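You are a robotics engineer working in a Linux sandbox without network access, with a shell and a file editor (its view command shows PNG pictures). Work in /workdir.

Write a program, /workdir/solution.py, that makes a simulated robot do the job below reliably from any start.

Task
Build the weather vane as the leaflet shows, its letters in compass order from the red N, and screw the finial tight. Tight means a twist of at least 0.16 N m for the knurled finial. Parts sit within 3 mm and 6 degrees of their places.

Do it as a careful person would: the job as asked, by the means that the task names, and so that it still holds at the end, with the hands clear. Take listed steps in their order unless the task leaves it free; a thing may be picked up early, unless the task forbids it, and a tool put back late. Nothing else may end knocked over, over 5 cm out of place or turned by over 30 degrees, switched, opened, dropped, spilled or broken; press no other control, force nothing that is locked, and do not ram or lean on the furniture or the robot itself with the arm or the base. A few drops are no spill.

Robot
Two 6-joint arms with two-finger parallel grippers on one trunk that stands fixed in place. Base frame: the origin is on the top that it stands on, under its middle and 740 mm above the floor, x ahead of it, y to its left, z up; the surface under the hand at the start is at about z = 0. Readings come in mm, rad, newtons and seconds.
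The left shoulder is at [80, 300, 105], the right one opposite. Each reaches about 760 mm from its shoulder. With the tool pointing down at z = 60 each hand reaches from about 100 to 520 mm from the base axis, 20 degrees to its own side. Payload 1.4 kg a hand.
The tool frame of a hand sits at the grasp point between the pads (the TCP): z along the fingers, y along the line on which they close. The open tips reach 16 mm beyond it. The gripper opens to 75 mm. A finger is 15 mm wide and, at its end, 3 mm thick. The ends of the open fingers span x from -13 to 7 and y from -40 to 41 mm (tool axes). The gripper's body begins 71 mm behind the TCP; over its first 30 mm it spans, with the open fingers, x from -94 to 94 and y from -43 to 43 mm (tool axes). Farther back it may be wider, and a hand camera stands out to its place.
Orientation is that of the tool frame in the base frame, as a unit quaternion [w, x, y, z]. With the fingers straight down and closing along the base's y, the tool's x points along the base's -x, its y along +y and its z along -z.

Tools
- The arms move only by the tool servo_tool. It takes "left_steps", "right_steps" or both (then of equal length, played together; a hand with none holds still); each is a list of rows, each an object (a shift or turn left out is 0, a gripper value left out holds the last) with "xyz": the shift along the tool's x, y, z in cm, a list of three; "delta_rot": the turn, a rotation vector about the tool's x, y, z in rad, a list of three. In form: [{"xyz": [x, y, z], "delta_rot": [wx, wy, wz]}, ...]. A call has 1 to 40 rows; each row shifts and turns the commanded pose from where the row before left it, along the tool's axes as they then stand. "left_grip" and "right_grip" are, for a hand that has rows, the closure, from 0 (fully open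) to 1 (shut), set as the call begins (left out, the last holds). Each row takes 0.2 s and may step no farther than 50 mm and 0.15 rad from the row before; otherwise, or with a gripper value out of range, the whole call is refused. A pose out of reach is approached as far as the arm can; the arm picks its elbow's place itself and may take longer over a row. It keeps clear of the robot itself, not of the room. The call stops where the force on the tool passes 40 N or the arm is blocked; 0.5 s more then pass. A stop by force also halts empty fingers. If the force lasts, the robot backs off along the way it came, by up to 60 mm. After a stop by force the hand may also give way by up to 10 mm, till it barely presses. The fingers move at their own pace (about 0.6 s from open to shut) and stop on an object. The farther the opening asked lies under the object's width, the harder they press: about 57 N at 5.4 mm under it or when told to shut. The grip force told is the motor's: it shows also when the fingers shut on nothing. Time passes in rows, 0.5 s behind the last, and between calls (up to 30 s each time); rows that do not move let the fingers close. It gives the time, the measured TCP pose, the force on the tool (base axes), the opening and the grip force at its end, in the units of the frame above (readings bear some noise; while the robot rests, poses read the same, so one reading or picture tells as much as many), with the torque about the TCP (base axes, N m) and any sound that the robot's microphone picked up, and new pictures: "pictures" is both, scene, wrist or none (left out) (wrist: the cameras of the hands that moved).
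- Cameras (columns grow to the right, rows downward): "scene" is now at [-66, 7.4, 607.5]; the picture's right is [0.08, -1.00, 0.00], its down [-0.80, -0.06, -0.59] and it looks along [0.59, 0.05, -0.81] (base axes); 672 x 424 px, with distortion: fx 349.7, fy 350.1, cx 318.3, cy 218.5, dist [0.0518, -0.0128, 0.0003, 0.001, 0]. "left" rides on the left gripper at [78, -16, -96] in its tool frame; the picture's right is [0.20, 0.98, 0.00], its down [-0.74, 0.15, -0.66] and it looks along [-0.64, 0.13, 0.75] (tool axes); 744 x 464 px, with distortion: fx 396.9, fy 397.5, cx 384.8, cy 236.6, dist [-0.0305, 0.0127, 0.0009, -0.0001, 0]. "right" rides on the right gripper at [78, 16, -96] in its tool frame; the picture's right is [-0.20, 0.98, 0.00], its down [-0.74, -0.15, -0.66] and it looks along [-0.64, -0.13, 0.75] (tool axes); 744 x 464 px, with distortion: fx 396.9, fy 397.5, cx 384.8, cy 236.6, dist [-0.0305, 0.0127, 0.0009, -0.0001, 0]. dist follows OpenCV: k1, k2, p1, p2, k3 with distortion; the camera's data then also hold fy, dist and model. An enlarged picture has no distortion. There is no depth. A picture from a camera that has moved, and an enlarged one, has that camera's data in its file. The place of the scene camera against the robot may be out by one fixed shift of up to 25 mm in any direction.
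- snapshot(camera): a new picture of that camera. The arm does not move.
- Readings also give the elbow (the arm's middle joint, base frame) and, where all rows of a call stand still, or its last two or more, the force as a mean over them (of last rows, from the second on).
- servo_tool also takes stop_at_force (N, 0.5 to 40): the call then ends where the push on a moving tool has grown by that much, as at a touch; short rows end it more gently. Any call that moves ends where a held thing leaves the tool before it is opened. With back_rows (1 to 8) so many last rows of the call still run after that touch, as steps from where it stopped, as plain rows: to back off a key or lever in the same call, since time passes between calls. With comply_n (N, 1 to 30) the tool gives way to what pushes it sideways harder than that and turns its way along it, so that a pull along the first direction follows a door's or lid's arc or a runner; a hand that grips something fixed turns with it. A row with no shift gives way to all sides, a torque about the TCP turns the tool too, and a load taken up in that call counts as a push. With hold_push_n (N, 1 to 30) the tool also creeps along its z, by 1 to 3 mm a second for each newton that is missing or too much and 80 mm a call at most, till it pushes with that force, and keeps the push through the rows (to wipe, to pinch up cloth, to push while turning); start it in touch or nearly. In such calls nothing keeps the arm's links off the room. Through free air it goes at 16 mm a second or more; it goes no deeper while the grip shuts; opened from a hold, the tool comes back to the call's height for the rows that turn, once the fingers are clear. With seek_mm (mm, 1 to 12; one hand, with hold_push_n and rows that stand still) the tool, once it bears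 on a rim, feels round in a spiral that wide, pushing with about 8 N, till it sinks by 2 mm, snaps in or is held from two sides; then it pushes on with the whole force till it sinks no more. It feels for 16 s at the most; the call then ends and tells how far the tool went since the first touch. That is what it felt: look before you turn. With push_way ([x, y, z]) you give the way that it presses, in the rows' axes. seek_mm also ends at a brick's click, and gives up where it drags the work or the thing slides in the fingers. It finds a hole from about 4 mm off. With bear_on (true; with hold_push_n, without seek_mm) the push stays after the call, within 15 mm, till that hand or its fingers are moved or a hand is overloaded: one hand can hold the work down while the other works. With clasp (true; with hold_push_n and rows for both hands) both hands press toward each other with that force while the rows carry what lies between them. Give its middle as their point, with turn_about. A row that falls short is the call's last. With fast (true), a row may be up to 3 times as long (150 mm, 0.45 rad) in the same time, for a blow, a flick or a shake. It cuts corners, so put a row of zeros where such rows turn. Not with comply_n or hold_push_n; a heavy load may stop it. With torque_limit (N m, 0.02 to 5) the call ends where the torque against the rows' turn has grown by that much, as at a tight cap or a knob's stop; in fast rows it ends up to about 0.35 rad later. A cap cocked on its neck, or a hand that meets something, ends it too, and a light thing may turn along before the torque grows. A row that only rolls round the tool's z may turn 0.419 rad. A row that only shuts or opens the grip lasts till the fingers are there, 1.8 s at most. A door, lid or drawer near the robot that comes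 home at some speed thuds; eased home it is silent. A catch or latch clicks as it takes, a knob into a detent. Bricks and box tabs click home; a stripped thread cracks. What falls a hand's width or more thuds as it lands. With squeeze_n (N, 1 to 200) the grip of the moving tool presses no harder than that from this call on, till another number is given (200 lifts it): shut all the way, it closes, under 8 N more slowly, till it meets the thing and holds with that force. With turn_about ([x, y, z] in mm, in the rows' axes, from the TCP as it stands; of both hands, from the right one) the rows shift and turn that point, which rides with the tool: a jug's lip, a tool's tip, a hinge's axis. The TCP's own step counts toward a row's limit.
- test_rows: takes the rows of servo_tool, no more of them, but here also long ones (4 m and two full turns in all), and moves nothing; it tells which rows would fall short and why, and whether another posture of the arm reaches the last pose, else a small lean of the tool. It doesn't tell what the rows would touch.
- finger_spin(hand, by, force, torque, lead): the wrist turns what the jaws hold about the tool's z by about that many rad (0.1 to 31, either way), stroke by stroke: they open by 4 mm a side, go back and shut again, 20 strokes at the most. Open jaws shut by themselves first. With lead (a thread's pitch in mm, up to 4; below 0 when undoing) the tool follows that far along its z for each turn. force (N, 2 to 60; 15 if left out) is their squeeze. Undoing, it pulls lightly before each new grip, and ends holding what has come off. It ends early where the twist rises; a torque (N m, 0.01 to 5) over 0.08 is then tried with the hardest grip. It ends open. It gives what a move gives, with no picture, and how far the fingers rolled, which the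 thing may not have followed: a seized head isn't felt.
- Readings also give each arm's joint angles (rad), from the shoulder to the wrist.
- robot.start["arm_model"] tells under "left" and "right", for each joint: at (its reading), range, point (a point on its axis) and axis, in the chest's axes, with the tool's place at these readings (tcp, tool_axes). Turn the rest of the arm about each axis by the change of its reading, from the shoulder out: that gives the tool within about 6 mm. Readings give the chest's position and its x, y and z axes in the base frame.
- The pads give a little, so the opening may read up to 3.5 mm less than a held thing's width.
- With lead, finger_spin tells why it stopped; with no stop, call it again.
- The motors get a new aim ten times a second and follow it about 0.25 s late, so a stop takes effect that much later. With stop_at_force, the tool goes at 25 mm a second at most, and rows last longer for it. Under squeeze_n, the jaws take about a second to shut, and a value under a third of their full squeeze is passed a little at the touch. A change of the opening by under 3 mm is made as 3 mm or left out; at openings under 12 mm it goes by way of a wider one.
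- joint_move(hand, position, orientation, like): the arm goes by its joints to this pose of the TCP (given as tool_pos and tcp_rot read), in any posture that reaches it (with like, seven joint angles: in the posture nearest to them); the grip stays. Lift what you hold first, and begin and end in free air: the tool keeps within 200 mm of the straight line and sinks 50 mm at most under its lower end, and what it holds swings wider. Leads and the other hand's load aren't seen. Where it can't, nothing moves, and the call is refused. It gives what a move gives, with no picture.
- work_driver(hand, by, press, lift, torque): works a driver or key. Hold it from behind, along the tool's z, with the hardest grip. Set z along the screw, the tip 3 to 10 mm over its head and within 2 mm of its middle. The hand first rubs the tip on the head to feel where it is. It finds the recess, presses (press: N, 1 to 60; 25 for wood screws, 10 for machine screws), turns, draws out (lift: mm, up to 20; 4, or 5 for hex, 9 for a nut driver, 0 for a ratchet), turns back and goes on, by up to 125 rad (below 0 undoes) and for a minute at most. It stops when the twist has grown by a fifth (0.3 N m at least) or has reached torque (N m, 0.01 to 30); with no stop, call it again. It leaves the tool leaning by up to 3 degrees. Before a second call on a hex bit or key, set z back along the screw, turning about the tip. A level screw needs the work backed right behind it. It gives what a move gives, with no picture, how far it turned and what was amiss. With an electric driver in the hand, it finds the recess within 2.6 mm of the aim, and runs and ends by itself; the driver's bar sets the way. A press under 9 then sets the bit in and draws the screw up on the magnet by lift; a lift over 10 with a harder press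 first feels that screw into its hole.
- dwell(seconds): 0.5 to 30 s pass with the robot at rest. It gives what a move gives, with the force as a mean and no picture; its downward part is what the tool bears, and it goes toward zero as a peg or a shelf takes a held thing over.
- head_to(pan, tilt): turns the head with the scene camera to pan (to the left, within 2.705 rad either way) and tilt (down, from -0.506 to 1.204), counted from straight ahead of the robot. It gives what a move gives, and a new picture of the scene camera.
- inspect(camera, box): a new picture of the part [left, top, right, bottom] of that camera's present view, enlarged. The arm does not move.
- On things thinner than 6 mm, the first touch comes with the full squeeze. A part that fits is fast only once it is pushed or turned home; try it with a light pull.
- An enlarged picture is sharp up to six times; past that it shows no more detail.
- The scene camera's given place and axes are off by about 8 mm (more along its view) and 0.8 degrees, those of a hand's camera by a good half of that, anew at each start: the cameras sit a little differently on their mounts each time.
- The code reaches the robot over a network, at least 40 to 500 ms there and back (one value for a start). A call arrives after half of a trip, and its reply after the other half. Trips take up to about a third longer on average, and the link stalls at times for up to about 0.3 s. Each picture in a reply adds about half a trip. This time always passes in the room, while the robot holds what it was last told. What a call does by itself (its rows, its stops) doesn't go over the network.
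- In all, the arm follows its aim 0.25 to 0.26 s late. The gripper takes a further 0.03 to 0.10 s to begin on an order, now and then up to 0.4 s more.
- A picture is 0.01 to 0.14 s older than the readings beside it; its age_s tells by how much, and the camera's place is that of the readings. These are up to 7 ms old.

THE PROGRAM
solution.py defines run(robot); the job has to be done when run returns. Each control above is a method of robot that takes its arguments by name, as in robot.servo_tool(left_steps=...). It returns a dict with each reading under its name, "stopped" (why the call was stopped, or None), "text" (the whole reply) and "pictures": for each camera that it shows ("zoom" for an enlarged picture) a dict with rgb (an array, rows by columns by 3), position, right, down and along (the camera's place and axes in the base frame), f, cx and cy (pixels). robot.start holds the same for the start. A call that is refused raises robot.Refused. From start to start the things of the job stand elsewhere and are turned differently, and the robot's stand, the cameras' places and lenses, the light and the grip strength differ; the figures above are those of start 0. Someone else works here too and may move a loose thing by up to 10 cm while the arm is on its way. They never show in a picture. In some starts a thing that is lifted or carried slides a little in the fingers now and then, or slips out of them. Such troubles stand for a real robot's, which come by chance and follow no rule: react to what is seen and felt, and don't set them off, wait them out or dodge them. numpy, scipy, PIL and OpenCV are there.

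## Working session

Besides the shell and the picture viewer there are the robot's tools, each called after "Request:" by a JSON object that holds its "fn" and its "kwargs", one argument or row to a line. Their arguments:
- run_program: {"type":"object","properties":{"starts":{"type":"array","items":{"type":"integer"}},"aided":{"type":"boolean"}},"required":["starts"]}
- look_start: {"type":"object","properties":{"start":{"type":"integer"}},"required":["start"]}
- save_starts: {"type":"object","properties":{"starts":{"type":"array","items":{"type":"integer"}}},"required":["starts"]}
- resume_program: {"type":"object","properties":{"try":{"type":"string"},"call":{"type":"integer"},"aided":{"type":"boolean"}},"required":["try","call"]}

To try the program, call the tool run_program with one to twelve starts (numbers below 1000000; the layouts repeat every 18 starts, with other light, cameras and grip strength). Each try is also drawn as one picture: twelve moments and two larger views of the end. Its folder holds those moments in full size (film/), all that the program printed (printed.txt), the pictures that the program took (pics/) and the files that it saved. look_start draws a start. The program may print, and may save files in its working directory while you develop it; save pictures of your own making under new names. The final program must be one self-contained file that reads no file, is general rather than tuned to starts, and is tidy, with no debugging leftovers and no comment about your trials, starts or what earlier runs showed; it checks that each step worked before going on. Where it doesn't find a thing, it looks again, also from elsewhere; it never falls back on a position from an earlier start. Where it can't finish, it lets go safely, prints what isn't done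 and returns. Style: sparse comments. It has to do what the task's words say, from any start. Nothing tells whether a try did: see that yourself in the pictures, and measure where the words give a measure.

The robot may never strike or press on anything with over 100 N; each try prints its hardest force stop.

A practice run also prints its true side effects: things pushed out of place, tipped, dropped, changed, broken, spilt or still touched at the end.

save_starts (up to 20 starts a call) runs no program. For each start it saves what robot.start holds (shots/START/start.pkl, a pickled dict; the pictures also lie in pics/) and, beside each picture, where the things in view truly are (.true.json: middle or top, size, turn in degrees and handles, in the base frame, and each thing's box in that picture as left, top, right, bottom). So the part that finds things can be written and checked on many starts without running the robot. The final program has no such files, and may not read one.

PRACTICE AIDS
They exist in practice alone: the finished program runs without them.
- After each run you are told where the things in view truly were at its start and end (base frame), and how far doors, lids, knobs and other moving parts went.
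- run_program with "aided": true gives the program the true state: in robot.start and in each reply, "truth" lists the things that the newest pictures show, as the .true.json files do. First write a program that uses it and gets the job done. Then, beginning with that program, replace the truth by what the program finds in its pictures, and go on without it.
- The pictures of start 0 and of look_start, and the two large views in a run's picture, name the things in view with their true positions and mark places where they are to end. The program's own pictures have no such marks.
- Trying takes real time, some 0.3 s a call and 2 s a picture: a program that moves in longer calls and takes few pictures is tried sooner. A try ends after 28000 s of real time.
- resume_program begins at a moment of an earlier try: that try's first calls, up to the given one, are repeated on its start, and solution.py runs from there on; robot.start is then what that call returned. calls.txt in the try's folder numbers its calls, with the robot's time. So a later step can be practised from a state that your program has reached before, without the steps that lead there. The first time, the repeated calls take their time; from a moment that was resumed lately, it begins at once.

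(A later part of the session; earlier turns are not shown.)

```bash
cd /workdir && cat src/c_parts.py src/d_hand.py src/e_fit.py
```

```text
# ---------------------------------------------------------------- the parts (mm; origin on the bore or peg, at the seat)

MAST_TOP, COLLAR, BORE = 252.0, 30.0, 4.4
HUB_HEIGHT, SOCKET_R, PEG = 22.0, 21.3, 18.0
RACK_SEATS = [vec(-20, y, 32) for y in (-96, -32, 32, 96)]


def drum(r, z0, z1, bevel=0.6, n=40):
    return lathe([(r - bevel, z0), (r, z0 + bevel), (r, z1 - bevel), (r - bevel, z1)], n)


def square(centre, width):
    return np.array([(-1, -1, 0), (1, -1, 0), (1, 1, 0), (-1, 1, 0)]) * width / 2 + centre


def beads(a, b, r):
    """Balls (x, y, z, radius) along a line: the shape that is kept clear of."""
    n = int(norm(vec(*b) - a) / max(r, 4.0)) + 2
    return np.c_[np.linspace(a, b, n), np.full(n, float(r))]


def bore_marks(height):
    return [(ring(BORE, height, 24), EZ), (ring(BORE, 0, 24), -EZ)]


def pegged(width):
    peg = Piece([(x * w, y * w, z) for x in (-1, 1) for y in (-1, 1) for w, z in ((4, 0), (4, 2 - PEG), (2.5, -PEG))])
    return [box((0, 0, 7), vec(width, width, 14)), peg], [beads((0, 0, 6.5), (0, 0, 7.5), 7.5), beads((0, 0, -4), (0, 0, -14), 4.6)]


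class Kind:
    def __init__(self, name, colour, pieces, balls, marks=(), step=1.2):
        self.name, self.colour = name, colour
        self.solid = Solid(pieces, marks, step)
        self.balls = np.vstack(balls).astype(float)


def make_sleeve(name, colour, height):
    return Kind(name, colour, [drum(9, 0, height)], [beads((0, 0, 8), (0, 0, height - 8), 9.5)], bore_marks(height))


def make_hub(name, colour, ways):
    turns = [rz(k * 2 * PI / ways) for k in range(ways)]
    pieces = [drum(14.5, 0, HUB_HEIGHT)] + [box(R @ vec(SOCKET_R, 0, 11), vec(14.6, 14.6, HUB_HEIGHT), R) for R in turns]
    marks = bore_marks(HUB_HEIGHT) + [(square(vec(SOCKET_R, 0, HUB_HEIGHT), 8.7) @ R.T, EZ) for R in turns]
    balls = [beads(R @ vec(r, 0, 7), R @ vec(r, 0, 15), 8.3) for R in turns for r in (7, SOCKET_R)]
    return Kind(name, colour, pieces, balls, marks)


def make_letter(name, colour, *lines):
    pieces, balls = pegged(12.6)
    pieces.append(rod(6.3, 85, 7, 3))
    balls.append(beads((10, 0, 7), (82, 0, 7), 3))
    for line in lines:
        for a, b in zip(line, line[1:]):
            pieces.append(stroke(a, b, 5, 4))
            balls.append(beads((a[0], 0, a[1]), (b[0], 0, b[1]), 2.8))
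    return Kind(name, colour, pieces, balls)


def make_cup():
    pieces, balls = pegged(12.3)
    bowl = pose((56.8, 3, 7), rx(PI / 2))
    pieces += [rod(6.1, 36.3, 7, 3), lathe([(21 * math.cos(a), 21 * math.sin(a)) for a in np.linspace(0, 1.5, 9)], 32, bowl)]
    balls += [beads((9, 0, 7), (36, 0, 7), 3), [(56.8, -6, 7, 12)],
              np.c_[apply(bowl, ring(16.5, 4, 14)), np.full(14, 5)], np.c_[apply(bowl, ring(11, 11, 8)), np.full(8, 5.5)]]
    return Kind('wind cup', 'steel', pieces, balls, [(apply(bowl, ring(19.9, 0, 40)), EY)])


def make_fish():
    def both(points):
        return [(x, 13 + s * z) for x, z in points for s in (1, -1)]

    pieces = [drum(10, 0, 26), rod(-24, 77, 13, 3), plate(both([(77, 12), (106, 0.1)]), 5),
              plate(both([(-23.5, 3), (-31, 11), (-53, 18), (-79.5, 14), (-104, 2.7)]), 1.8),
              plate(both([(-104, 2.7), (-124, 17)]), 1.8)]
    balls = [beads((0, 0, 8), (0, 0, 18), 10.5), beads((-120, 0, 13), (-13, 0, 13), 3), beads((13, 0, 13), (103, 0, 13), 3)]
    for s in (1, -1):
        for line in ([(-32, 8), (-53, 15), (-79, 11), (-97, 3)], [(-111, 4), (-122, 14)], [(79, 9), (95, 2)]):
            balls += [beads((a[0], 0, 13 + s * a[1]), (b[0], 0, 13 + s * b[1]), 3) for a, b in zip(line, line[1:])]
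    return Kind('fish pointer', 'copper', pieces, balls, bore_marks(26), 1.6)


def make_finial():
    pieces = [drum(8, 0, 5, 0.5, 32), lathe([(13.4, 5.4), (14, 6), (14, 15.8), (13.4, 16.4), (5, 19)], 40),
              lathe([(5, 19), (3.2, 22.3)], 20), lathe([(3.2, 22.3), (6.1, 25), (6.7, 27), (6, 29), (2.8, 34.2)], 20),
              lathe([(2.8, 34.2), (0.9, 42)], 12)]
    balls = [np.c_[ring(8.5, 11, 10), np.full(10, 6)], [(0, 0, 7, 8), (0, 0, 27, 7), (0, 0, 34, 3), (0, 0, 39, 3)]]
    return Kind('finial', 'brass', pieces, balls, [(ring(4.3, 0, 24), -EZ)], 1.0)


def make_foot():
    pieces = [lathe([(68, 3), (68, 10.8), (66.8, 12), (17, 21.6)], 96), lathe([(17, 21.6), (17, COLLAR)], 40),
              lathe([(4, COLLAR), (4, 241), (3.8, 241.5), (3.8, 250.8), (2.9, MAST_TOP)], 24)]
    balls = [np.c_[ring(r, z, n), np.full(n, 9)] for r, z, n in ((61, 6, 36), (45, 8, 24), (30, 11, 16), (10, 22, 6))]
    return Kind('foot', 'green', pieces, balls + [beads((0, 0, COLLAR), (0, 0, MAST_TOP - 3), 4.2)], step=2.0)


def make_rack(name, sockets, posts):
    pieces = [box((0, 0, 6), vec(100, 250, 12))] + [box((x, y, 22), vec(14.6, 14.6, 20)) for x, y, _ in RACK_SEATS[:sockets]]
    balls = [beads((x, -119, 5.5), (x, 119, 5.5), 7.5) for x in np.linspace(-44, 44, 11)]
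    balls += [beads((x, y, 17), (x, y, 25), 8.3) for x, y, _ in RACK_SEATS[:sockets]]
    for x, y in posts:
        pieces += [lathe(profile, 20, pose((x, y, 0))) for profile in ([(10, 12), (10, 22)], [(3.7, 22), (3.7, 44)])]
        balls += [[(x, y, 15, 11)], beads((x, y, 26), (x, y, 41), 4)]
    return Kind(name, 'wood', pieces, balls, step=2.5)


def make_leaflet():
    lean = pose(R=ry(30 * DEG))
    balls = [beads(apply(lean, (6, -205, z)), apply(lean, (6, 205, z)), 10) for z in np.arange(6, 297, 14)]
    border = apply(lean, [(0, -202, 10), (0, 202, 10), (0, 202, 262), (0, -202, 262)])
    return Kind('leaflet', 'paper', [box(apply(lean, (1, 0, 149.5)), vec(2, 419, 297), lean[:3, :3])], balls, [(border, -lean[:3, 0])], 4)


def make_base_plate():
    rim = [(26 * s + 10 * math.cos(a), 90 * t + 10 * math.sin(a), z) for s in (1, -1) for t in (1, -1)
           for a in np.arange(16) * PI / 8 for z in (0, 2)]
    return Solid([Piece(rim)], [(ring(3, 2, 12) + (20, y, 0), EZ) for y in (-90, -50, 50, 90)])


S_HALF = [(10.5, 11), (4.4, 15.5), (-3.7, 15.5), (-10, 12), (-11, 6.5), (-7.5, 2)]
LONG_SLEEVE, BRASS_SLEEVE = make_sleeve('long sleeve', 'dark', 50), make_sleeve('brass sleeve', 'brass', 40)
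HUB4, HUB3 = make_hub('four-way hub', 'dark', 4), make_hub('three-way hub', 'steel', 3)
CUP, FISH, FINIAL, FOOT = make_cup(), make_fish(), make_finial(), make_foot()
LETTER_RACK, CUP_RACK = make_rack('letter rack', 4, []), make_rack('cup rack', 3, [(20, 96)])
LEAFLET, BASE_PLATE = make_leaflet(), make_base_plate()
# clockwise as seen from above
LETTERS = [make_letter('north letter', 'red', [(57.7, 44.6), (57.7, 11.8), (82.3, 44.6), (82.3, 11.8)]),
           make_letter('east letter', 'brass', [(67.7 + 11.8 * math.cos(a), 28 + 16 * math.sin(a)) for a in np.arange(13) * PI / 6],
                       [(53.4, 10.8), (82, 45.2)]),
           make_letter('south letter', 'brass', [(69 + x, 28.3 + z) for x, z in S_HALF + [(-x, -z) for x, z in S_HALF[::-1]]]),
           make_letter('west letter', 'brass', [(55.2, 44.6), (68.7, 12.2), (82.2, 44.6)])]


def tipped(*ups):
    """Attitudes that bring these directions of a part to the top."""
    return [Rot.align_vectors([EZ], [unit(up)])[0].as_matrix() for up in ups]


def any_way_up(n):
    z, a = (np.arange(n) + 0.5) * 2 / n - 1, np.arange(n) * 2.39996
    return tipped(*np.c_[np.sqrt(1 - z * z) * np.cos(a), np.sqrt(1 - z * z) * np.sin(a), z])


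# how each kind comes to rest on the table, how it may lean on other things, and the turn after which it looks the same
for kinds, rests, leans, period in (
        ([LONG_SLEEVE, BRASS_SLEEVE], tipped(EZ, EX), tipped((1, 0, 0.4)), PI),
        ([HUB4], tipped(EZ), any_way_up(60), PI / 2),
        ([HUB3], tipped(EZ), any_way_up(60), 2 * PI / 3),
        ([CUP], tipped((0.2, 1, 0)), any_way_up(90), 2 * PI),
        ([FISH], tipped((0.04, 0, 1)), tipped(*[(x, math.cos(a), math.sin(a)) for x in (-0.17, 0, 0.17) for a in np.arange(12) * PI / 6]), 2 * PI),
        ([FINIAL], tipped(EX, EZ), tipped((1, 0, -0.5), (1, 0, 0.5), (1, 0, 1)), 2 * PI),
        (LETTERS, tipped(EY, -EY), any_way_up(60), 2 * PI),
        ([LETTER_RACK, CUP_RACK, FOOT, LEAFLET], tipped(EZ), [], 2 * PI)):
    for kind in kinds:
        kind.rests, kind.leans, kind.period = rests, leans, period


# ---------------------------------------------------------------- the robot's own shape, and clearance

def make_finger(side):
    """From sections (z, x of the sloping edge, y of the inner face, y of the back), tip first."""
    def slab(*sections):
        return Piece([(x, side * y, z) for z, back, inner, outer in sections for x in (back, 6.7) for y in (inner, outer)])

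    tip, knee, waist = (16, -5.4, 0, 2.9), (-9.6, -27.3, 0.6, 7.4), (-37, -51, 2.7, 18.6)
    heel = Piece([(x, side * y, z) for x, z in ((-51, -37), (-93, -51), (-93, -62), (-51, -62)) for y in (3, 19 if z > -40 else 27)])
    solid = Solid([slab(tip, knee), slab(knee, waist), slab(waist, (-52, -51, 3, 27), (-62, -51, 3, 27)), heel])
    solid.sharp[:], solid.exact = False, solid.P[:, 2] > -30
    return solid


def make_body(side):
    lens = pose((78, -16 * side, -96), np.c_[unit((0.2 * side, 0.98, 0)), unit((-0.74, 0.15 * side, -0.66)), unit((-0.64, 0.13 * side, 0.75))])
    return Solid([box((-46, 0, -75.5), vec(104, 100, 27)), lathe([(30, -166), (30, -89)], 12, pose((-44, 0, 0))),
                  box((-82, 0, -100), vec(24, 34, 26)), box(apply(lens, (0, 0, -12)), vec(25, 25, 25), lens[:3, :3]),
                  Piece([(x, y + d, z + e) for x, y, z in ((-18, 0, -120), (80, -17 * side, -108)) for d in (-7, 7) for e in (-7, 7)])],
                 step=50)


class Field:
    """Distance from a solid, sampled on a grid."""

    def __init__(self, solid, cell, pad):
        self.low, self.cell = solid.points.min(0) - pad, cell
        self.shape = ((solid.points.max(0) + pad - self.low) / cell).astype(int)
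        inside = np.zeros(self.shape, bool)
        for p in solid.pieces:
            a, b = (((x - self.low) / cell).astype(int) for x in (p.points.min(0), p.points.max(0) + 2 * cell))
            cells = np.stack(grid(*map(np.arange, a, b)), 1)
            inside[tuple(cells[p.depth(cells * cell + self.low) < 0.3 * cell].T)] = True
        self.values = ((ndimage.distance_transform_edt(~inside) - ndimage.distance_transform_edt(inside)) * cell).astype(np.float32)

    def at(self, x, y, z):
        i = [np.clip((v - low) / self.cell + 0.5, 0, n - 1).astype(int) for v, low, n in zip((x, y, z), self.low, self.shape)]
        return self.values[tuple(i)]


FINGERS = {s: make_finger(s) for s in (1, -1)}
BODIES = {hand: make_body(s) for hand, s in SIDE.items()}
FINGER_FIELD, BODY_FIELD = Field(FINGERS[1], 1.0, 45), Field(BODIES['left'], 2.0, 50)
POLE = beads((0, 0, 0), (-50, 0, 620), 50)
FAR = 35.0


def hand_gaps(P, opening, side=1.0):
    """Distances of points, given in tool axes, from the fingers and from the hand's body."""
    x, y, z = P[..., 0], P[..., 1], P[..., 2]
    return FINGER_FIELD.at(x, abs(y) - opening / 2, z), BODY_FIELD.at(x, y * side, z)


def arm_balls(hand, Q):
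    """Centres and radii of balls that cover the links (the first eleven) and the hand."""
    s, e, w, H, T = arm_points(hand, Q)
    t = np.linspace(0, 1, 5)[1:, None]
    wrist = apply(H, [(0, 0, 0), (-55, 0, 0), (0, 0, -40)])
    palm = apply(T, [(-44, 0, -125), (-20, 0, -65), (-70, 0, -70), (-5, 0, -15), (85, -17 * SIDE[hand], -104), (35, 0, -112)])
    centres = np.concatenate([s[:, None] + (e - s)[:, None] * t, e[:, None] + (w - e)[:, None] * t, wrist, palm], 1)
    return centres, vec(52, 52, 52, 60, 58, 52, 48, 48, 40, 52, 42, 45, 66, 62, 45, 24, 30)


class Obstacles:
    """Small balls on the table, big balls for the rest of the robot, and the wall."""

    def __init__(self, small, big, wall):
        self.small, self.big, self.wall = small, big, wall
        self.tree = cKDTree(small[:, :3])

    def nearest(self, P):
        d, i = self.tree.query(P, 3, distance_upper_bound=100)
        return (d - np.append(self.small[:, 3], 0)[i]).min(-1)

    def of_load(self, balls, poses):
        """Gap between a part at each pose and the other things."""
        return np.minimum(FAR, (self.nearest(apply(poses, balls[:, :3])) - balls[:, 3]).min(1))

    def of_arm(self, hand, Q, opening, load=None):
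        """Gap around the arm at each posture; load holds the balls of a carried part, in tool axes."""
        if len(Q) > 150:
            openings = np.broadcast_to(opening, len(Q))
            return np.concatenate([self.of_arm(hand, Q[k:k + 150], openings[k:k + 150], load) for k in range(0, len(Q), 150)])
        if not len(Q):
            return np.zeros(0)
        T, opening = fk(hand, Q), np.broadcast_to(opening, len(Q))[:, None]
        centres, radii = arm_balls(hand, Q)
        links, palm = centres[:, :11], centres[:, 11:]
        column = np.c_[BASE[hand] + np.outer([20, 90], EZ), [60, 60]]
        gaps = [self.nearest(links) - radii[:11] - 5, links[..., 2] - radii[:11], self.wall - centres[..., 0] - radii,
                ball_gaps(centres, radii, self.big), ball_gaps(palm, radii[11:], column) + 15,
                np.linalg.norm(palm[:, :, None] - centres[:, None, :3], axis=3).min(2) - radii[11:] - 35,
                apply(T, BODIES[hand].points)[..., 2] - 3]
        for s, finger in FINGERS.items():
            gaps.append(apply(T, finger.points)[..., 2] + s * opening / 2 * T[:, 2, 1:2] + 1 + np.minimum(finger.points[:, 2], 0) / 25)
        middle = apply(T, [(0, 0, -75)])[:, 0]
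        near = self.small[((self.small[:, :3] > middle.min(0) - 160) & (self.small[:, :3] < middle.max(0) + 160)).all(1)]
        if len(near):
            fingers, body = hand_gaps(apply(inv(T), near[:, :3]), opening, SIDE[hand])
            gaps.append(np.minimum(fingers, body - 2.5) - near[:, 3])
        if load is not None:
            P = apply(T, load[:, :3])
            gaps += [self.nearest(P) - load[:, 3], P[..., 2] - load[:, 3], self.wall - P[..., 0],
                     ball_gaps(P, load[:, 3], np.vstack([self.big, column]))]
        return np.minimum(FAR, np.min([g.min(1) for g in gaps], 0))


def ball_gaps(centres, radii, balls):
    return (np.linalg.norm(centres[:, :, None] - balls[:, :3], axis=3) - balls[:, 3]).min(2) - radii


JOINT_LEVER = vec(500, 500, 400, 260, 220, 130)


def joint_line(a, b, step=14.0):
    return np.linspace(a, b, int(norm((b - a) * JOINT_LEVER) / step) + 2)


def find_path(hand, start, goal, obstacles, opening, load=None):
    """Postures from start to goal, straight or by one or two waypoints, that keep well clear; None if there are none."""
    def gaps(Q):
        return obstacles.of_arm(hand, Q, opening, load)

    ends = np.array([start, goal])
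    end_gaps, end_places = gaps(ends), fk(hand, ends)[:, :3, 3]

    def free(a, b, margin):
        Q = joint_line(a, b)
        away = np.linalg.norm(fk(hand, Q)[:, None, :3, 3] - end_places, axis=2)
        need = np.minimum(margin, (end_gaps - 3 + 0.1 * away).min(1))
        return all((gaps(Q[k::4]) >= need[k::4]).all() for k in (2, 0, 1, 3))

    rng = np.random.default_rng(0)
    for margin in (24, 14):
        if free(start, goal, margin):
            return [start, goal]
        t = rng.uniform(0, 1, (500, 1))
        via = start + t * (goal - start) + rng.normal(0, 1, (500, 6)) * rng.uniform(0.05, 0.6, (500, 1))
        via -= rng.uniform(0, 0.6, (500, 1)) * vec(0, 1, 0.3, -0.6, 0, 0)
        via = via[joint_margin(via) > 0.05]
        via = via[gaps(via) >= margin]
        via = via[np.argsort(sum(np.linalg.norm((via - q) * JOINT_LEVER, axis=1) for q in ends))]
        outward, inward = [], []
        for q in np.vstack([via[:40], via[40::4]]):
            first, last = free(start, q, margin), free(q, goal, margin)
            if first and last:
                return [start, q, goal]
            for a, b in ([(q, b) for b in inward[:5]] if first else [(a, q) for a in outward[:5]] if last else []):
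                if free(a, b, margin):
                    return [start, a, b, goal]
            outward += [q] * first
            inward += [q] * last
    return None


# ---------------------------------------------------------------- fitting solids to pictures

class Frame:
    """A pose relative to a parent. With sigma (mm, then degrees; the parent's axes) a fit may move it."""

    def __init__(self, T, parent=None, sigma=None, solid=None):
        self.T, self.parent, self.solid = T, parent, solid
        self.expect(T, sigma)

    def expect(self, T, sigma):
        self.mean = T
        self.sigma = None if sigma is None else np.r_[sigma[:3], np.radians(sigma[3:])]

    def chain(self):
        return [self] + (self.parent.chain() if self.parent else [])

    def world(self):
        return self.parent.world() @ self.T if self.parent else self.T

    def offset(self):
        return np.r_[self.T[:3, 3] - self.mean[:3, 3], rotvec(self.T[:3, :3] @ self.mean[:3, :3].T)]


class View:
    """An undistorted picture, the frame of its camera, and the things that may block its sight."""

    def __init__(self, rgb, f, centre, frame, blockers=()):
        self.rgb, self.f, self.centre, self.frame = rgb, f, np.asarray(centre, float), frame
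        self.blockers = list(blockers)
        self.size = vec(rgb.shape[1], rgb.shape[0])
        self.smooth = cv2.GaussianBlur(rgb.astype(np.float32), (0, 0), 0.8)
        fine = np.linalg.norm(np.diff(self.smooth[::4], axis=1), axis=2)
        self.floor = max(1.2, 2.5 * float(np.median(fine)))
        self.maps = {}

    def pixels(self, C):
        return C[..., :2] / np.maximum(C[..., 2:], 1.0) * self.f + self.centre

    def project(self, P):
        return self.pixels(apply(inv(self.frame.world()), P))

    def ray(self, u):
        T = self.frame.world()
        return T[:3, 3], T[:3, :3] @ unit(np.r_[(np.asarray(u) - self.centre) / self.f, 1.0])

    def on_level(self, u, z):
        o, d = self.ray(u)
        return o + d * (z - o[2]) / d[2]

    def inside(self, u, border=3):
        return ((u >= border) & (u < self.size - border)).all(-1)

    def edge_maps(self, scale):
        """Edge strength in eight directions, shrunk by scale and spread by a pixel."""
        if scale not in self.maps:
            small = cv2.resize(self.smooth, None, fx=1 / scale, fy=1 / scale, interpolation=cv2.INTER_AREA)
            gx, gy = cv2.Sobel(small, cv2.CV_32F, 1, 0) / 8, cv2.Sobel(small, cv2.CV_32F, 0, 1) / 8
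            xx, xy, yy = (gx * gx).sum(2), (gx * gy).sum(2), (gy * gy).sum(2)
            g = np.sqrt(xx + yy)
            angle = 0.5 * np.arctan2(2 * xy, xx - yy)
            ridge = np.clip(g / (cv2.GaussianBlur(g, (0, 0), 2.0) + 0.5 * self.floor) - 0.7, 0, 1)
            strength = ridge * g / (g + 1.5 * self.floor)
            maps = [cv2.GaussianBlur(cv2.dilate(strength * np.cos(angle - k * PI / 8) ** 8, np.ones((2, 2))),
                                     (0, 0), 0.7) for k in range(8)]
            self.maps[scale] = np.stack(maps).astype(np.float32)
        return self.maps[scale]


class Outline:
    """The edge points of one body that one view can see."""

    def __init__(self, view, body, others=(), most=500, self_hiding=True):
        solid, W, cam = body.solid, body.world(), view.frame.world()
        M = inv(cam) @ W
        eye = inv(M)[:3, 3]
        i, rim = solid.edges_from(eye)
        C = apply(M, solid.P[i])
        u = view.pixels(C)
        t = view.pixels(C + solid.tangent[i] @ M[:3, :3].T * 0.1) - u
        span = np.linalg.norm(t, axis=1) * np.maximum(C[:, 2], 1.0) / view.f * 10
        k = np.nonzero(view.inside(u) & (C[:, 2] > 20) & (span > 0.3))[0]
        share = max(1.0, len(k) / most)
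        k = k[(np.arange(int(len(k) / share)) * share).astype(int)]
        self.whole = float((solid.length[i[k]] * span[k]).sum()) * share
        if self_hiding and len(k):
            k = k[~solid.hides(eye, solid.P[i[k]], solid.owner[i[k]])]
        for other, grow in [(b, 0.2) for b in others if b is not body] + view.blockers:
            if len(k) and other is not body:
                O = inv(other.world())
                k = k[~other.solid.hides(apply(O, cam[:3, 3]), apply(O @ W, solid.P[i[k]]), grow=grow)]
        self.view, self.body = view, body
        self.P, self.u, self.rim = solid.P[i[k]], u[k], rim[k]
        t = t[k] / np.linalg.norm(t[k], axis=1)[:, None]
        self.normal = np.c_[-t[:, 1], t[:, 0]]
        outward = view.pixels(C[k] + (solid.na + solid.nb)[i[k]] @ M[:3, :3].T * 0.1) - self.u
        self.normal[(outward * self.normal).sum(1) < 0] *= -1
        self.mm = C[k, 2] / view.f
        self.weight = solid.length[i[k]] * span[k] * share * np.where(self.rim, 1.0, 0.5)
        self.shift = np.zeros(2)

    def scores(self, scale, reach):
        """How well the outline lies on edges, for every shift of up to reach cells either way."""
        maps = self.view.edge_maps(scale)
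        _, h, w = maps.shape
        k = np.round(np.arctan2(self.normal[:, 1], self.normal[:, 0]) / (PI / 8)).astype(int) % 8
        c = np.round((self.u + 0.5) / scale).astype(int)
        d = np.arange(-reach, reach + 1)
        x, y = np.clip(c[:, :1] + d, 0, w - 1), np.clip(c[:, 1:] + d, 0, h - 1)
        found = maps.ravel()[((k * h)[:, None] + y)[:, :, None] * w + x[:, None, :]]
        return np.tensordot(self.weight.astype(np.float32), found, 1)

    def match(self, reach_mm):
        """Finds for each point the likeliest edge along its normal."""
        view, n = self.view, self.normal
        if not len(n):
            self.target, self.found = np.zeros(0), np.zeros(0)
            return
        reach = max(2.0, reach_mm / float(np.median(self.mm)))
        s = np.arange(-math.ceil(reach) - 2, math.ceil(reach) + 3, dtype=np.float32)
        t = np.c_[n[:, 1], -n[:, 0]]
        line = (self.u + self.shift)[:, None] + n[:, None] * s[:, None]

        def colours(side):
            grid = (line + t[:, None] * side).astype(np.float32)
            return cv2.remap(view.smooth, grid[..., 0], grid[..., 1], cv2.INTER_LINEAR, borderMode=cv2.BORDER_REPLICATE)

        a, b, c = colours(-1.5), colours(0.0), colours(1.5)
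        mean = (a + b + c) / 3
        g = np.linalg.norm(mean[:, 2:] - mean[:, :-2], axis=2) / 2
        across = np.linalg.norm(a - c, axis=2)[:, 2:-2] / 3
        lo, mid, hi = g[:, :-2], g[:, 1:-1], g[:, 2:]
        peak = (mid >= lo) & (mid > hi) & (mid > view.floor) & (across < 0.55 * mid + 0.3 * view.floor)
        worth = peak * mid / (mid + 4 * view.floor) * np.exp(-(s[2:-2] / reach) ** 2)
        r, j = np.arange(len(n)), worth.argmax(1)
        lo, mid, hi = lo[r, j], mid[r, j], hi[r, j]
        fine = np.clip(0.5 * (lo - hi) / np.minimum(lo - 2 * mid + hi, -1e-6), -0.5, 0.5)
        self.target = ((self.u + self.shift) * n).sum(1) + s[2:-2][j] + fine
        self.found = peak[r, j] * mid / (mid + 1.5 * view.floor)

    def misses(self):
        """Distances (mm) from the matched edges, with the points and their gradients in the world."""
        cam = self.view.frame.world()
        X = apply(self.body.world(), self.P)
        C = apply(inv(cam), X)
        r = ((self.view.pixels(C) * self.normal).sum(1) - self.target) * self.mm
        g = np.c_[self.normal, -(self.normal * C[:, :2]).sum(1) / C[:, 2]]
        return r, X, g @ cam[:3, :3].T

    def support(self):
        """The share of the outline that lies on an edge."""
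        if not len(self.P):
            return 0.0
        r = self.misses()[0]
        good = (self.found > 0) * np.exp(-(r / (0.3 + 0.9 * self.mm)) ** 4)
        return float((good * self.weight).sum() / self.weight.sum())


class Fit:
    """Moves the free frames till the edges of the bodies lie on the edges in the views."""

    def __init__(self, views, bodies, search=0.0, reaches=(2.5, 1.8, 1.2, 0.8, 0.6), most=500, pairs=None, others=(), loose=None):
        self.before = {frame: frame.T for frame in loose or {}}
        for frame in self.before:
            frame.expect(frame.T, loose[frame])
        self.pairs = pairs or [(v, b) for v in views for b in bodies]
        frames = [f for v, b in self.pairs for f in v.frame.chain() + b.chain() if f.sigma is not None]
        self.frames = list(dict.fromkeys(frames))
        for k, reach in enumerate(reaches):
            self.outlines = [Outline(v, b, list(bodies) + list(others), most) for v, b in self.pairs]
            if k == 0 and search:
                self.find_shifts(search)
            for o in self.outlines:
                o.match(reach)
            if k == 0 and search:
                self.step(None)
            for _ in range(3):
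                self.step(reach)
        for frame in self.before:
            frame.expect(frame.T, None)

    def undo(self):
        for frame, T in self.before.items():
            frame.T = T

    def find_shifts(self, search):
        """Bodies that can only move together against a camera are looked for together."""
        groups = {}
        for o in self.outlines:
            if len(o.P) > 5:
                apart = set(o.view.frame.chain()) ^ set(o.body.chain())
                loose = frozenset(f for f in apart if f.sigma is not None and f.sigma[:3].max() > 1.5)
                if loose:
                    groups.setdefault((o.view, loose), []).append(o)
        for group in groups.values():
            mm = float(np.median(np.concatenate([o.mm for o in group])))
            scale = int(np.clip(round(max(0.55, search / 25) / mm), 1, 6))
            reach = max(2, int(search / mm / scale))
            d = np.arange(-reach, reach + 1)
            total = sum(o.scores(scale, reach) for o in group) * (1 - 0.12 * (d ** 2 + d[:, None] ** 2) / reach ** 2)
            y, x = np.unravel_index(total.argmax(), total.shape)
            for o in group:
                o.shift = vec(d[x], d[y]) * scale

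    def step(self, reach):
        n = 6 * len(self.frames)
        H, b = np.zeros((n, n)), np.zeros(n)
        worlds = [f.world() for f in self.frames]
        for o in self.outlines:
            if not len(o.P):
                continue
            r, X, g = o.misses()
            w = o.weight * o.found / 12.0 / (0.1 ** 2 + (0.35 * o.mm) ** 2)
            if reach:
                w = w / (1 + (r / (0.25 * reach + 0.4 * o.mm)) ** 2) ** 2
            J = np.zeros((len(r), n))
            for k, (f, W) in enumerate(zip(self.frames, worlds)):
                sign = (f in o.body.chain()) - (f in o.view.frame.chain())
                if sign:
                    J[:, 6 * k:6 * k + 3] = sign * g @ W[:3, :3]
                    J[:, 6 * k + 3:6 * k + 6] = sign * np.cross(X - W[:3, 3], g) @ W[:3, :3]
            H += J.T @ (J * w[:, None])
            b += J.T @ (w * r)
        for k, f in enumerate(self.frames):
            A = np.kron(np.eye(2), f.T[:3, :3]) / f.sigma[:, None]
            H[6 * k:6 * k + 6, 6 * k:6 * k + 6] += A.T @ A
            b[6 * k:6 * k + 6] += A.T @ (f.offset() / f.sigma)
        self.H = H
        if n:
            d = -np.linalg.solve(H, b)
            for k, f in enumerate(self.frames):
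                f.T = f.T @ pose(d[6 * k:6 * k + 3], rot(d[6 * k + 3:6 * k + 6]))

    def support(self, body=None, view=None):
        chosen = [o for o in self.outlines if body in (None, o.body) and view in (None, o.view)]
        total = sum(o.weight.sum() for o in chosen)
        return sum(o.support() * o.weight.sum() for o in chosen) / total if total else 0.0

    def seen(self, body=None, view=None):
        """Length (mm) of outline in sight."""
        return sum(o.weight.sum() for o in self.outlines if body in (None, o.body) and view in (None, o.view))

    def doubt(self, body, point, against=None):
        """Covariance of where a point of a body lies, in the world or against another frame."""
        X = apply(body.world(), point)
        J = np.zeros((3, len(self.H)))
        for k, f in enumerate(self.frames):
            sign = (f in body.chain()) - (against is not None and f in against.chain())
            W = f.world()
            J[:, 6 * k:6 * k + 3] = sign * W[:3, :3]
            J[:, 6 * k + 3:6 * k + 6] = sign * np.cross(W[:3, :3].T, X - W[:3, 3]).T
        return J @ np.linalg.solve(self.H, J.T)
```

```bash
cd /workdir && cat src/f_rig.py src/g_find.py
```

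```text
# ---------------------------------------------------------------- driving the robot

class Trouble(Exception):
    """A step did not work out."""


FRICTION = vec(9, 20, 22, 23, 15, 13) / 1000
SIDE_STEP = vec(10, 12, 14, 20, 20, 20) / 1000
OPEN = 75.0
LINKS = [Solid([lathe([(r, -r), (r, length + r * 0.8)], 10)], step=200) for r, length in ((50, UPPER), (50, FORE), (42, WRIST), (45, 55))]


def camera_pose(picture):
    U, _, V = np.linalg.svd(np.c_[picture['right'], picture['down'], picture['along']])
    return pose(picture['position'], U @ V)


def frame_along(a, b):
    z = unit(b - a)
    x = unit(np.cross(z, (0.3, 0.5, 0.81)))
    return pose(a, np.c_[x, np.cross(z, x), z])


class Arm:
    """One arm. Postures given to it are true ones; it allows for its own reading error and for joint friction."""

    def __init__(self, rig, hand):
        self.rig, self.hand = rig, hand
        self.frame = Frame(pose())
        self.fingers = [Frame(pose(), self.frame, solid=FINGERS[s]) for s in (1, -1)]
        self.body = Frame(pose(), self.frame, solid=BODIES[hand])
        self.links = [Frame(pose(), solid=s) for s in LINKS]
        self.errors, self.held = [], None
        self.lag, self.way = {1: FRICTION.copy(), -1: -FRICTION}, np.zeros(6)
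        self.update()
        self.order = self.read.copy()
        self.mount = Frame(inv(fk(hand, self.read)) @ camera_pose(rig.robot.start['pictures'][hand]), self.frame)

    def update(self):
        reply, hand, s = self.rig.reply, self.hand, SIDE[self.hand]
        a = reply[hand + '_joint angles']
        T = fk(hand, vec(-s * a[0], a[1], a[3], a[4], -s * (a[5] - PI / 2), -s * a[6]))
        self.read = ik(hand, pose(reply[hand + '_tool_pos'], T[:3, :3]))
        self.opening = float(reply[hand + '_gripper_width'])
        self.q = self.read + self.error(self.read)
        shoulder, elbow, wrist, H, self.frame.T = arm_points(hand, self.q)
        self.frame.expect(self.frame.T, None)
        for finger, side in zip(self.fingers, (1, -1)):
            finger.T = pose((0, side * self.opening / 2, 0))
        joints = [shoulder, elbow, wrist, H[:3, 3], apply(H, (-55, 0, 0))]
        for link, a, b in zip(self.links, joints, joints[1:]):
            link.T = frame_along(a, b)

    def error(self, q):
        """True minus read joint angles, from the nearest postures at which the hand's camera told them."""
        if not self.errors:
            return np.zeros_like(q)
        at, error = map(np.array, zip(*self.errors))
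        w = 1 / (((q[..., None, :] - at) ** 2).sum(-1) + 1e-3) ** 2
        return w @ error / (w.sum(-1, keepdims=True) + 0.3)

    def learn(self):
        """Takes the fitted pose of the hand as the true one."""
        self.errors = [e for e in self.errors if norm(e[0] - self.read) > 0.3]
        self.errors.append((self.read, ik(self.hand, self.frame.T) - self.read))
        self.update()

    def orders(self, path, speed):
        """Joint orders, one a row, that lead through the true postures of path."""
        path = np.array(path)
        path = np.vstack([self.read, path - self.error(path - self.error(path))])
        dense = np.vstack([path[:1]] + [joint_line(a, b, 3.0)[1:] for a, b in zip(path, path[1:])])
        T = fk(self.hand, dense)
        steps = np.maximum(np.linalg.norm(np.diff(T[:, :3, 3], axis=0), axis=1), 230 * np.linalg.norm(np.diff(dense, axis=0), axis=1))
        along = np.r_[0, np.cumsum(steps + 1e-6)]
        n = int(along[-1] / (0.2 * speed) * 1.2) + 2
        pace = np.minimum(np.minimum(np.arange(1, n + 1) / 2, np.arange(n, 0, -1) / 3.5), 1)
        at = np.r_[0, np.cumsum(pace)] / pace.sum() * along[-1]
        Q = np.array([np.interp(at, along, column) for column in dense.T]).T
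        out, mark = [], Q[0]
        for k in range(1, n + 1):
            ahead = Q[min(n, k + 1)] - mark
            moving = abs(ahead) > 0.003
            self.way = np.where(moving, np.sign(ahead), self.way)
            mark = np.where(moving, Q[k], mark)
            out.append(Q[k] + np.where(self.way > 0, self.lag[1], np.where(self.way < 0, self.lag[-1], 0)))
        return out, Q

    def rows(self, orders):
        """Rows that take the commanded pose through joint orders, within the limits of a row."""
        rows = []
        for q in orders:
            shift, turn = apart(fk(self.hand, self.order), fk(self.hand, q))
            T = fk(self.hand, np.linspace(self.order, q, int(max(shift / 46, turn / 0.14)) + 2))
            rows += [{'xyz': (d[:3, 3] / 10).tolist(), 'delta_rot': rotvec(d[:3, :3]).tolist()} for d in inv(T[:-1]) @ T[1:]]
            self.order = q
        return rows

    def send(self, rows, **options):
        for k in range(0, len(rows), 40):
            self.rig.call('servo_tool', **{self.hand + '_steps': rows[k:k + 40]}, **options)
            if self.rig.reply['stopped']:
                self.order, self.way = self.read.copy(), np.zeros(6)
                raise Trouble(f"the {self.hand} arm was stopped: {self.rig.reply['stopped']}")

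    def follow(self, path, speed=160.0, learn=0.0, **options):
        """With learn, so much of how far the joints then trail their orders is taken for friction from now on."""
        orders, Q = self.orders(path, speed)
        self.send(self.rows(orders), **options)
        sure = abs(Q - Q[-1]).max(0) > 0.006
        note('move', self.hand, (self.read - Q[-1]) * 1000, (self.order - self.read) * 1000, self.way, fk(self.hand, self.read)[:3, 3] - fk(self.hand, Q[-1])[:3, 3])  #dbg
        for way, lag in self.lag.items():
            lag += learn * np.clip(self.order - self.read - lag, -0.015, 0.015) * (sure & (self.way == way))

    def line(self, *poses):
        """Postures along straight lines from where the hand is through poses."""
        poses = (self.frame.T,) + poses
        steps = [between(A, B, int(max(np.divide(apart(A, B), (8, 0.04)))) + 1)[1:] for A, B in zip(poses, poses[1:])]
        return ik(self.hand, np.concatenate(steps))

    def come(self, T, way_in, speed=45.0):
        """Arrives at T along the vector way_in, after a side step that gives each joint's friction a known sense."""
        path = ik(self.hand, between(shifted(T, -way_in), T, 4))
        moves = path[-1] - path[0]
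        sense = np.where(abs(moves) > 0.003, np.sign(moves), vec(1, 1, 1, -1, 1, 1))
        self.follow([path[0] - sense * np.maximum(0, SIDE_STEP - abs(moves)), *path], speed, learn=1.0)

    def sync(self):
        """Makes the commanded pose a known one."""
        T = fk(self.hand, self.order)
        x, y, z, w = Rot.from_matrix(T[:3, :3]).as_quat().tolist()
        self.rig.call('joint_move', hand=self.hand, position=T[:3, 3].tolist(), orientation=[w, x, y, z],
                      like=[float(a) for a in self.rig.reply[self.hand + '_joint angles']])

    def load(self):
        return None if self.held is None else np.c_[apply(self.held.T, self.held.kind.balls[:, :3]), self.held.kind.balls[:, 3]]

    def balls(self, Q=None):
        centres, radii = arm_balls(self.hand, self.q[None] if Q is None else Q)
        return np.c_[centres.reshape(-1, 3), np.tile(radii, len(centres))]

    def grip(self, opening, squeeze=200.0):
        self.send([{'xyz': [0, 0, 0]}] * (1 if opening else 3), squeeze_n=squeeze, **{self.hand + '_grip': float(np.clip(1 - opening / OPEN, 0, 1))})


class Rig:
    """The robot's arms and cameras."""

    def __init__(self, robot):
        self.robot, self.reply = robot, robot.start
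        self.arms = {hand: Arm(self, hand) for hand in SIDE}
        self.lenses = {name: dict(robot.start['pictures'][name]) for name in ('scene', 'left', 'right')}
        self.head = Frame(camera_pose(self.lenses['scene']))
        self.scene = Frame(pose(), self.head)

    def call(self, tool, **arguments):
        reply = getattr(self.robot, tool)(**arguments)
        if 'left_tool_pos' in reply:
            self.reply = reply
            for arm in self.arms.values():
                arm.update()
        return reply

    def turn_head(self, pan, tilt):
        self.head.T = camera_pose(self.call('head_to', pan=pan, tilt=tilt)['pictures']['scene'])

    def frame_of(self, camera):
        return self.scene if camera == 'scene' else self.arms[camera].mount

    def pixels(self, camera, P):
        """Where points of the world fall in a camera's plain picture."""
        lens, C = self.lenses[camera], apply(inv(self.frame_of(camera).world()), P)
        x = C[..., :2] / np.maximum(C[..., 2:], 10.0)
        r2 = np.minimum((x * x).sum(-1, keepdims=True), 2.0)
        return x * (1 + lens['dist'][0] * r2 + lens['dist'][1] * r2 ** 2) * lens['f'] + (lens['cx'], lens['cy'])

    def size(self, camera):
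        return vec(*self.lenses[camera]['rgb'].shape[1::-1])

    def enlarge(self, camera, middle, half):
        """The view of a box about a pixel, at least half pixels wide and high to either side."""
        size = self.size(camera)
        half = size * np.clip((half / size).max(), 1 / 12, 0.5)
        middle = np.clip(middle, half, size - half)
        picture = self.call('inspect', camera=camera, box=[int(round(x)) for x in (*(middle - half), *(middle + half))])['pictures']['zoom']
        blockers = []
        for hand, arm in self.arms.items():
            blockers += [(f, 1.0) for f in arm.fingers] if hand == camera else [(f, 2.0) for f in arm.fingers + [arm.body] + arm.links]
        return View(picture['rgb'], picture['f'], (picture['cx'], picture['cy']), self.frame_of(camera), blockers)

    def look(self, camera, P, spare):
        """The view that just takes in points, with some mm to spare."""
        u = np.clip(self.pixels(camera, P), 0, self.size(camera))
        distance = np.linalg.norm(P - self.frame_of(camera).world()[:3, 3], axis=1).min()
        return self.enlarge(camera, (u.min(0) + u.max(0)) / 2, np.ptp(u, axis=0) / 2 + spare / distance * self.lenses[camera]['f'])


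# ---------------------------------------------------------------- finding things

FLAT = (15, 15, 0.7, 0.4, 0.4, 15)
LOOSE = (15, 15, 5, 20, 20, 20)
WIDE_REACHES = (6, 4.5, 3, 2, 1.4, 1.0)


class Thing(Frame):
    def __init__(self, kind, T):
        super().__init__(T, solid=kind.solid)
        self.kind, self.quality = kind, 0.0

    def balls(self):
        return np.c_[apply(self.world(), self.kind.balls[:, :3]), self.kind.balls[:, 3]]

    def middle(self):
        return apply(self.world(), self.solid.centre)

    def attach(self, parent):
        self.T, self.parent = self.world() if parent is None else inv(parent.world()) @ self.world(), parent
        self.expect(self.T, None)


def resting(kind, R, place):
    """The pose with attitude R that touches the table and has its middle over a place."""
    P = kind.solid.points @ R.T
    return pose(np.r_[(place - R @ kind.solid.centre)[:2], -P[:, 2].min()], R)


def stitch(views, f=1000.0):
    """One view from several enlargements of the same camera."""
    low = np.min([-v.centre / v.f for v in views], 0) * f
    size = (np.max([(v.size - 1 - v.centre) / v.f for v in views], 0) * f - low).astype(int)
    rgb = np.zeros((size[1], size[0], 3), np.uint8)
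    for v in views:
        k = f / v.f
        cv2.warpAffine(v.rgb, np.c_[k * np.eye(2), -k * v.centre - low], tuple(size), rgb, cv2.INTER_LINEAR, cv2.BORDER_TRANSPARENT)
    return View(rgb, f, -low, views[0].frame, views[0].blockers)


class Sight:
    """A view of the table, with its pixels sorted by their colour against the table's."""

    def __init__(self, view, wall):
        self.view, self.plain = view, {}
        log = np.log(view.smooth + 8)
        small = cv2.resize(log, None, fx=1 / 8, fy=1 / 8, interpolation=cv2.INTER_AREA)
        y, x = np.indices(small.shape[:2]) * 8.0 + 3.5
        T = view.frame.world()
        rays = np.dstack([(np.dstack([x, y]) - view.centre) / view.f, np.ones_like(x)]) @ T[:3, :3].T
        P = T[:3, 3] - rays * T[2, 3] / np.minimum(rays[..., 2:], -0.01)
        table = (P[..., 0] > 20) & (P[..., 0] < wall + 25) & (abs(P[..., 1]) < 590)
        pixels = small[table] if table.any() else small.reshape(-1, 3)
        level = np.median(pixels[pixels.sum(1) >= np.percentile(pixels.sum(1), 40)], 0) + 0 * small
        for tolerance in (0.2, 0.12, 0.08, 0.06):
            d = small - level
            bare = ((abs(d.mean(2)) < tolerance) & (np.ptp(d, axis=2) < 0.6 * tolerance) & table).astype(np.float32)
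            level = (cv2.GaussianBlur(bare[..., None] * small, (0, 0), 9) + 0.003 * level) / (cv2.GaussianBlur(bare, (0, 0), 9)[..., None] + 0.003)
        size = log.shape[1::-1]
        r, g, b = np.moveaxis(log - cv2.resize(level.astype(np.float32), size), 2, 0)
        light, red, yellow = (r + g) / 2, r - g, g - b
        warm = red - 0.15 * yellow
        self.table = cv2.resize(table.astype(np.uint8), size) & (view.rgb.max(2) > 0)
        self.colours = {'dark': (light < -0.85) & (abs(red) < 0.3) & (yellow < 0.9), 'green': (light < -0.5) & (red < -0.07),
                        'red': red > 0.8, 'copper': (warm > 0.32) & (red < 0.85), 'brass': (yellow > 0.55) & (warm < 0.11) & (red > 0.08) & (light > -1.3),
                        'wood': (yellow > 0.18) & (abs(warm - 0.2) < 0.09) & (light > -1.4),
                        'steel': (yellow + 0.3 * light < -0.065) & (light > -1.1) & (abs(red) < 0.13)}

    def mask(self, balls, spare=1.5):
        out = np.zeros(self.table.shape, np.uint8)
        C = apply(inv(self.view.frame.world()), balls[:, :3])
        for u, z, r in zip(self.view.pixels(C), C[:, 2], balls[:, 3]):
            if z > 2 * r and abs(u).max() < 1e4:
                cv2.circle(out, (int(u[0]), int(u[1])), int((r + spare) / z * self.view.f) + 1, 1, -1)
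        return out > 0

    def silhouettes(self, colour):
        """A view that shows only where a colour is."""
        if colour not in self.plain:
            mask = cv2.medianBlur(self.colours[colour].astype(np.uint8) * 200, 7)
            self.plain[colour] = View(np.dstack([mask] * 3), self.view.f, self.view.centre, self.view.frame, self.view.blockers)
        return self.plain[colour]

    def mm(self, u):
        return norm(self.view.on_level(u, 15) - self.view.frame.world()[:3, 3]) / self.view.f

    def seeds(self, free, blur, count):
        """The middles of the largest patches in a mask."""
        mm = 4 * self.mm(self.view.size / 2)
        density = cv2.GaussianBlur(cv2.resize(free.astype(np.float32), None, fx=0.25, fy=0.25, interpolation=cv2.INTER_AREA), (0, 0), blur / mm)
        peaks = np.argwhere((density >= ndimage.maximum_filter(density, int(2.5 * blur / mm) | 1)) & (density > 0.1))
        return [p[::-1] * 4.0 + 1.5 for p in sorted(peaks, key=lambda p: -density[tuple(p)])[:count]]

    def fill(self, thing, others=()):
        """The share of a thing's visible body that has its colour."""
        P, eye = apply(thing.world(), core_of(thing.kind)), self.view.frame.world()[:3, 3]
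        seen = self.view.inside(self.view.project(P))
        for other in list(others) + [f for f, _ in self.view.blockers]:
            O = inv(other.world())
            seen &= ~other.solid.hides(apply(O, eye), apply(O, P), grow=0.5)
        u = self.view.project(P[seen]).round().astype(int)
        return float(self.colours[thing.kind.colour][u[:, 1], u[:, 0]].mean()) if len(u) else 0.0

    def guesses(self, kind, seed, free, attitudes):
        """The poses near a seed, one for each of the best attitudes, whose body lies on its colour and outline on edges."""
        view, mm, size = self.view, self.mm(seed), kind.solid.radius
        yaws = np.arange(0, 2 * PI, min(0.26, 8 / size))
        poses = []
        for R in attitudes:
            T = resting(kind, R, np.zeros(3))
            place = view.on_level(seed, apply(T, kind.solid.centre)[2]) * (1, 1, 0)
            upright = abs(R[2, 2]) > 0.999
            poses.append(pose(place, rz(yaws[yaws < (kind.period if upright else 2 * PI)])) @ T)
        poses = np.concatenate(poses)
        scale = max(1, round(max(1.3, size / 45) / mm))
        reach = int(min(0.75 * size, 60) / mm / scale) + 2
        paint = cv2.resize(free.astype(np.float32), None, fx=1 / scale, fy=1 / scale, interpolation=cv2.INTER_AREA)
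        cells = ((view.project(apply(poses, core_of(kind))) + 0.5) / scale).astype(int)

        def painted(cells, d, paint):
            x = np.clip(cells[..., :1] + d, 0, paint.shape[1] - 1)
            y = np.clip(cells[..., 1:] + d, 0, paint.shape[0] - 1)
            return paint[y[..., None], x[..., None, :]].mean(-3)

        d = np.arange(-reach, reach + 1)
        soft = cv2.GaussianBlur(paint, (0, 0), 1.2)
        rough = np.concatenate([painted(cells[k:k + 200], d[::3], soft).max((1, 2)) for k in range(0, len(cells), 200)])
        found = []
        for k in np.argsort(-rough)[:70]:
            thing = Thing(kind, poses[k])
            outline = Outline(view, thing, most=140)
            if len(outline.P) > 10:
                around = ((outline.u + outline.normal * (1.5 / mm + 1.5 * scale))[outline.rim] + 0.5) / scale
                score = (outline.scores(scale, reach) / outline.weight.sum() + 0.35 * painted(cells[k], d, paint)
                         - 0.35 * painted(around.astype(int), d, paint))
                y, x = np.unravel_index(score.argmax(), score.shape)
                middle = thing.middle()
                shift = view.on_level(view.project(middle) + vec(d[x], d[y]) * scale, middle[2]) - middle
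                found.append((score.max(), shifted(poses[k], shift)))
        return [T for _, T in sorted(found, key=lambda f: -f[0])]

    def judge(self, thing, others, sigma, reaches=WIDE_REACHES):
        """Fits a thing to the view and rates the result."""
        pivot = Frame(pose(thing.middle()), sigma=sigma)
        thing.attach(pivot)
        near = [o for o in others if o is not thing]
        if thing.kind.colour in ('wood', 'green'):
            Fit([self.silhouettes(thing.kind.colour)], [thing], reaches=reaches[:-1], most=160, others=near)
            reaches = reaches[-2:]
        fit = Fit([self.view], [thing], reaches=reaches, most=160, others=near)
        thing.attach(None)
        outline = fit.outlines[0]
        shown = outline.weight.sum() / max(outline.whole, 1.0)
        thing.quality = fit.support() * min(1.0, 0.6 + 0.65 * self.fill(thing, near)) * min(1.0, 0.4 + 2 * shown)
        return thing

    def best(self, kind, seed, free, others, leaning):
        attitudes, sigma, tries = (kind.leans, LOOSE, 10) if leaning else (kind.rests, FLAT if kind not in (FISH, CUP) else (15, 15, 1.5, 3, 3, 15), 6)
        guesses = self.guesses(kind, seed, free, attitudes)[:tries] if attitudes else []
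        return max((self.judge(Thing(kind, T), others, sigma) for T in guesses), key=lambda t: t.quality, default=None)

    def hunt(self, kinds, known, hidden, least=0.6):
        """Looks for things of one colour among the patches that no known thing explains; best matches first."""
        kinds, found, tried = list(kinds), [], {}
        colour = self.colours[kinds[0].colour] & (self.table > 0)
        blur = min(35.0, max(7.0, min(k.solid.radius for k in kinds) / 4))
        for leaning, good in ((False, 0.8), (True, least)):
            while kinds:
                known_here = [t.balls() for t in known + found if t.kind.colour != 'wood' or t.kind.colour == kinds[0].colour]
                free = colour & ~self.mask(np.vstack([hidden] + known_here))
                options = []
                for seed in self.seeds(free, blur, len(kinds) + 3):
                    near = [t for t in known + found if norm(self.view.project(t.middle()) - seed) * self.mm(seed) < t.solid.radius + 140]
                    for kind in set(kinds):
                        for way in {False, leaning}:
                            key = (kind, way, *(seed // 8), len(near))
                            if key not in tried:
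                                tried[key] = self.best(kind, seed, free, near, way)
                            if tried[key] and self.fill_left(tried[key], free) > 0.25:
                                options.append((tried[key].quality + 0.04 * (not way), tried[key]))
                rating, thing = max(options, key=lambda o: o[0], default=(0, None))
                if rating < good:
                    break
                found.append(thing)
                kinds.remove(thing.kind)
        return found

    def fill_left(self, thing, free):
        u = np.clip(self.view.project(apply(thing.world(), core_of(thing.kind))), 0, self.view.size - 1).astype(int)
        return free[u[:, 1], u[:, 0]].mean()


def core_of(kind):
    """Some points spread through the body of a kind."""
    balls = kind.balls[kind.balls[:, 2] < 60]
    return balls[np.linspace(0, len(balls) - 1, min(len(balls), 40)).astype(int), :3]


def find_wall(view):
    """How far ahead the table ends."""
    x, y = grid(np.arange(560, 1000, 4.0), np.linspace(-420, -60, 13))
    u = np.clip(view.project(np.c_[x, y, 0 * x]), 0, view.size - 1).astype(int)
    level = np.median(view.smooth[u[:, 1], u[:, 0], 2].reshape(-1, 13), 1)
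    return float(x[::13][np.argmax(level[:-3] - level[3:]) + 1])


def find_leaflet(view, wall):
    found = []
    for x, y, yaw in zip(*grid(wall - vec(200, 260), np.arange(-450, 560, 80), np.arange(-15, 16, 3) * DEG)):
        thing = Thing(LEAFLET, pose((x, y, 0), rz(yaw)))
        outline = Outline(view, thing, most=150, self_hiding=False)
        if len(outline.P) > 10:
            score = outline.scores(2, 12)
            j, i = np.unravel_index(score.argmax(), score.shape)
            middle = thing.middle()
            thing.T = shifted(thing.T, view.on_level(view.project(middle) + vec(i - 12, j - 12) * 2, middle[2]) - middle)
            found.append((score.max(), thing))
    best = [t for _, t in sorted(found, key=lambda f: -f[0])[:8]]
    for thing in best:
        thing.expect(thing.T, (30, 30, 2, 0.3, 2, 8))
        thing.quality = Fit([view], [thing], reaches=(14, 10, 7, 5, 3), most=200).support()
        thing.expect(thing.T, None)
    return max(best, key=lambda t: t.quality)


def letters_in(sight, T):
    """The letters that stand in the sockets of a rack at pose T."""
    options = [(sight.judge(Thing(kind, T @ pose(seat, ry(0.04))), [], (2, 2, 1.5, 2, 2, 2), WIDE_REACHES[1:]), k)
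               for kind in LETTERS for k, seat in enumerate(RACK_SEATS)]
    found = {}
    for thing, k in sorted(options, key=lambda o: -o[0].quality):
        if thing.quality > 0.55 and k not in found and all(t.kind is not thing.kind for t in found.values()):
            found[k] = thing
    return list(found.values())


def find_racks(sight, known, hidden):
    """Both racks, and the letters in the one that holds them."""
    racks = sight.hunt([CUP_RACK, CUP_RACK], known, hidden, 0.4)
    options = [(letters_in(sight, T), T, rack) for rack in racks for T in (rack.T, rack.T @ pose(R=rz(PI)))]
    letters, T, rack = max(options, key=lambda o: sum(t.quality for t in o[0]), default=([], None, None))
    if letters:
        racks[racks.index(rack)] = sight.judge(Thing(LETTER_RACK, T), letters, FLAT)
    return racks + letters


def calibrate_scene(view, things):
    """Corrects the scene camera by the arms' base plates and by things that stand flat on the table."""
    plates = [Frame(pose(BASE[hand]), sigma=(30, 30, 0.1, 0.1, 0.1, 2), solid=BASE_PLATE) for hand in SIDE]
    for plate_frame in plates:
        Fit([view], [plate_frame], search=45, reaches=(3, 2, 1.5))
    for thing in things:
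        thing.expect(pose(thing.T[:3, 3] * (1, 1, 0), rz(heading(thing.T[:3, 0]))), (40, 40, 0.3, 0.1, 0.1, 10))
    view.frame.expect(pose(), (15, 15, 15, 1, 1, 1))
    for slack in (8, 2, 0.5):
        for plate_frame in plates:
            plate_frame.expect(plate_frame.mean, (slack, slack, 0.1, 0.1, 0.1, slack / 4))
        Fit([view], plates + things, reaches=(slack / 3 + 2, 1.5), most=200)
    for frame in things + [view.frame]:
        frame.expect(frame.T, None)
```

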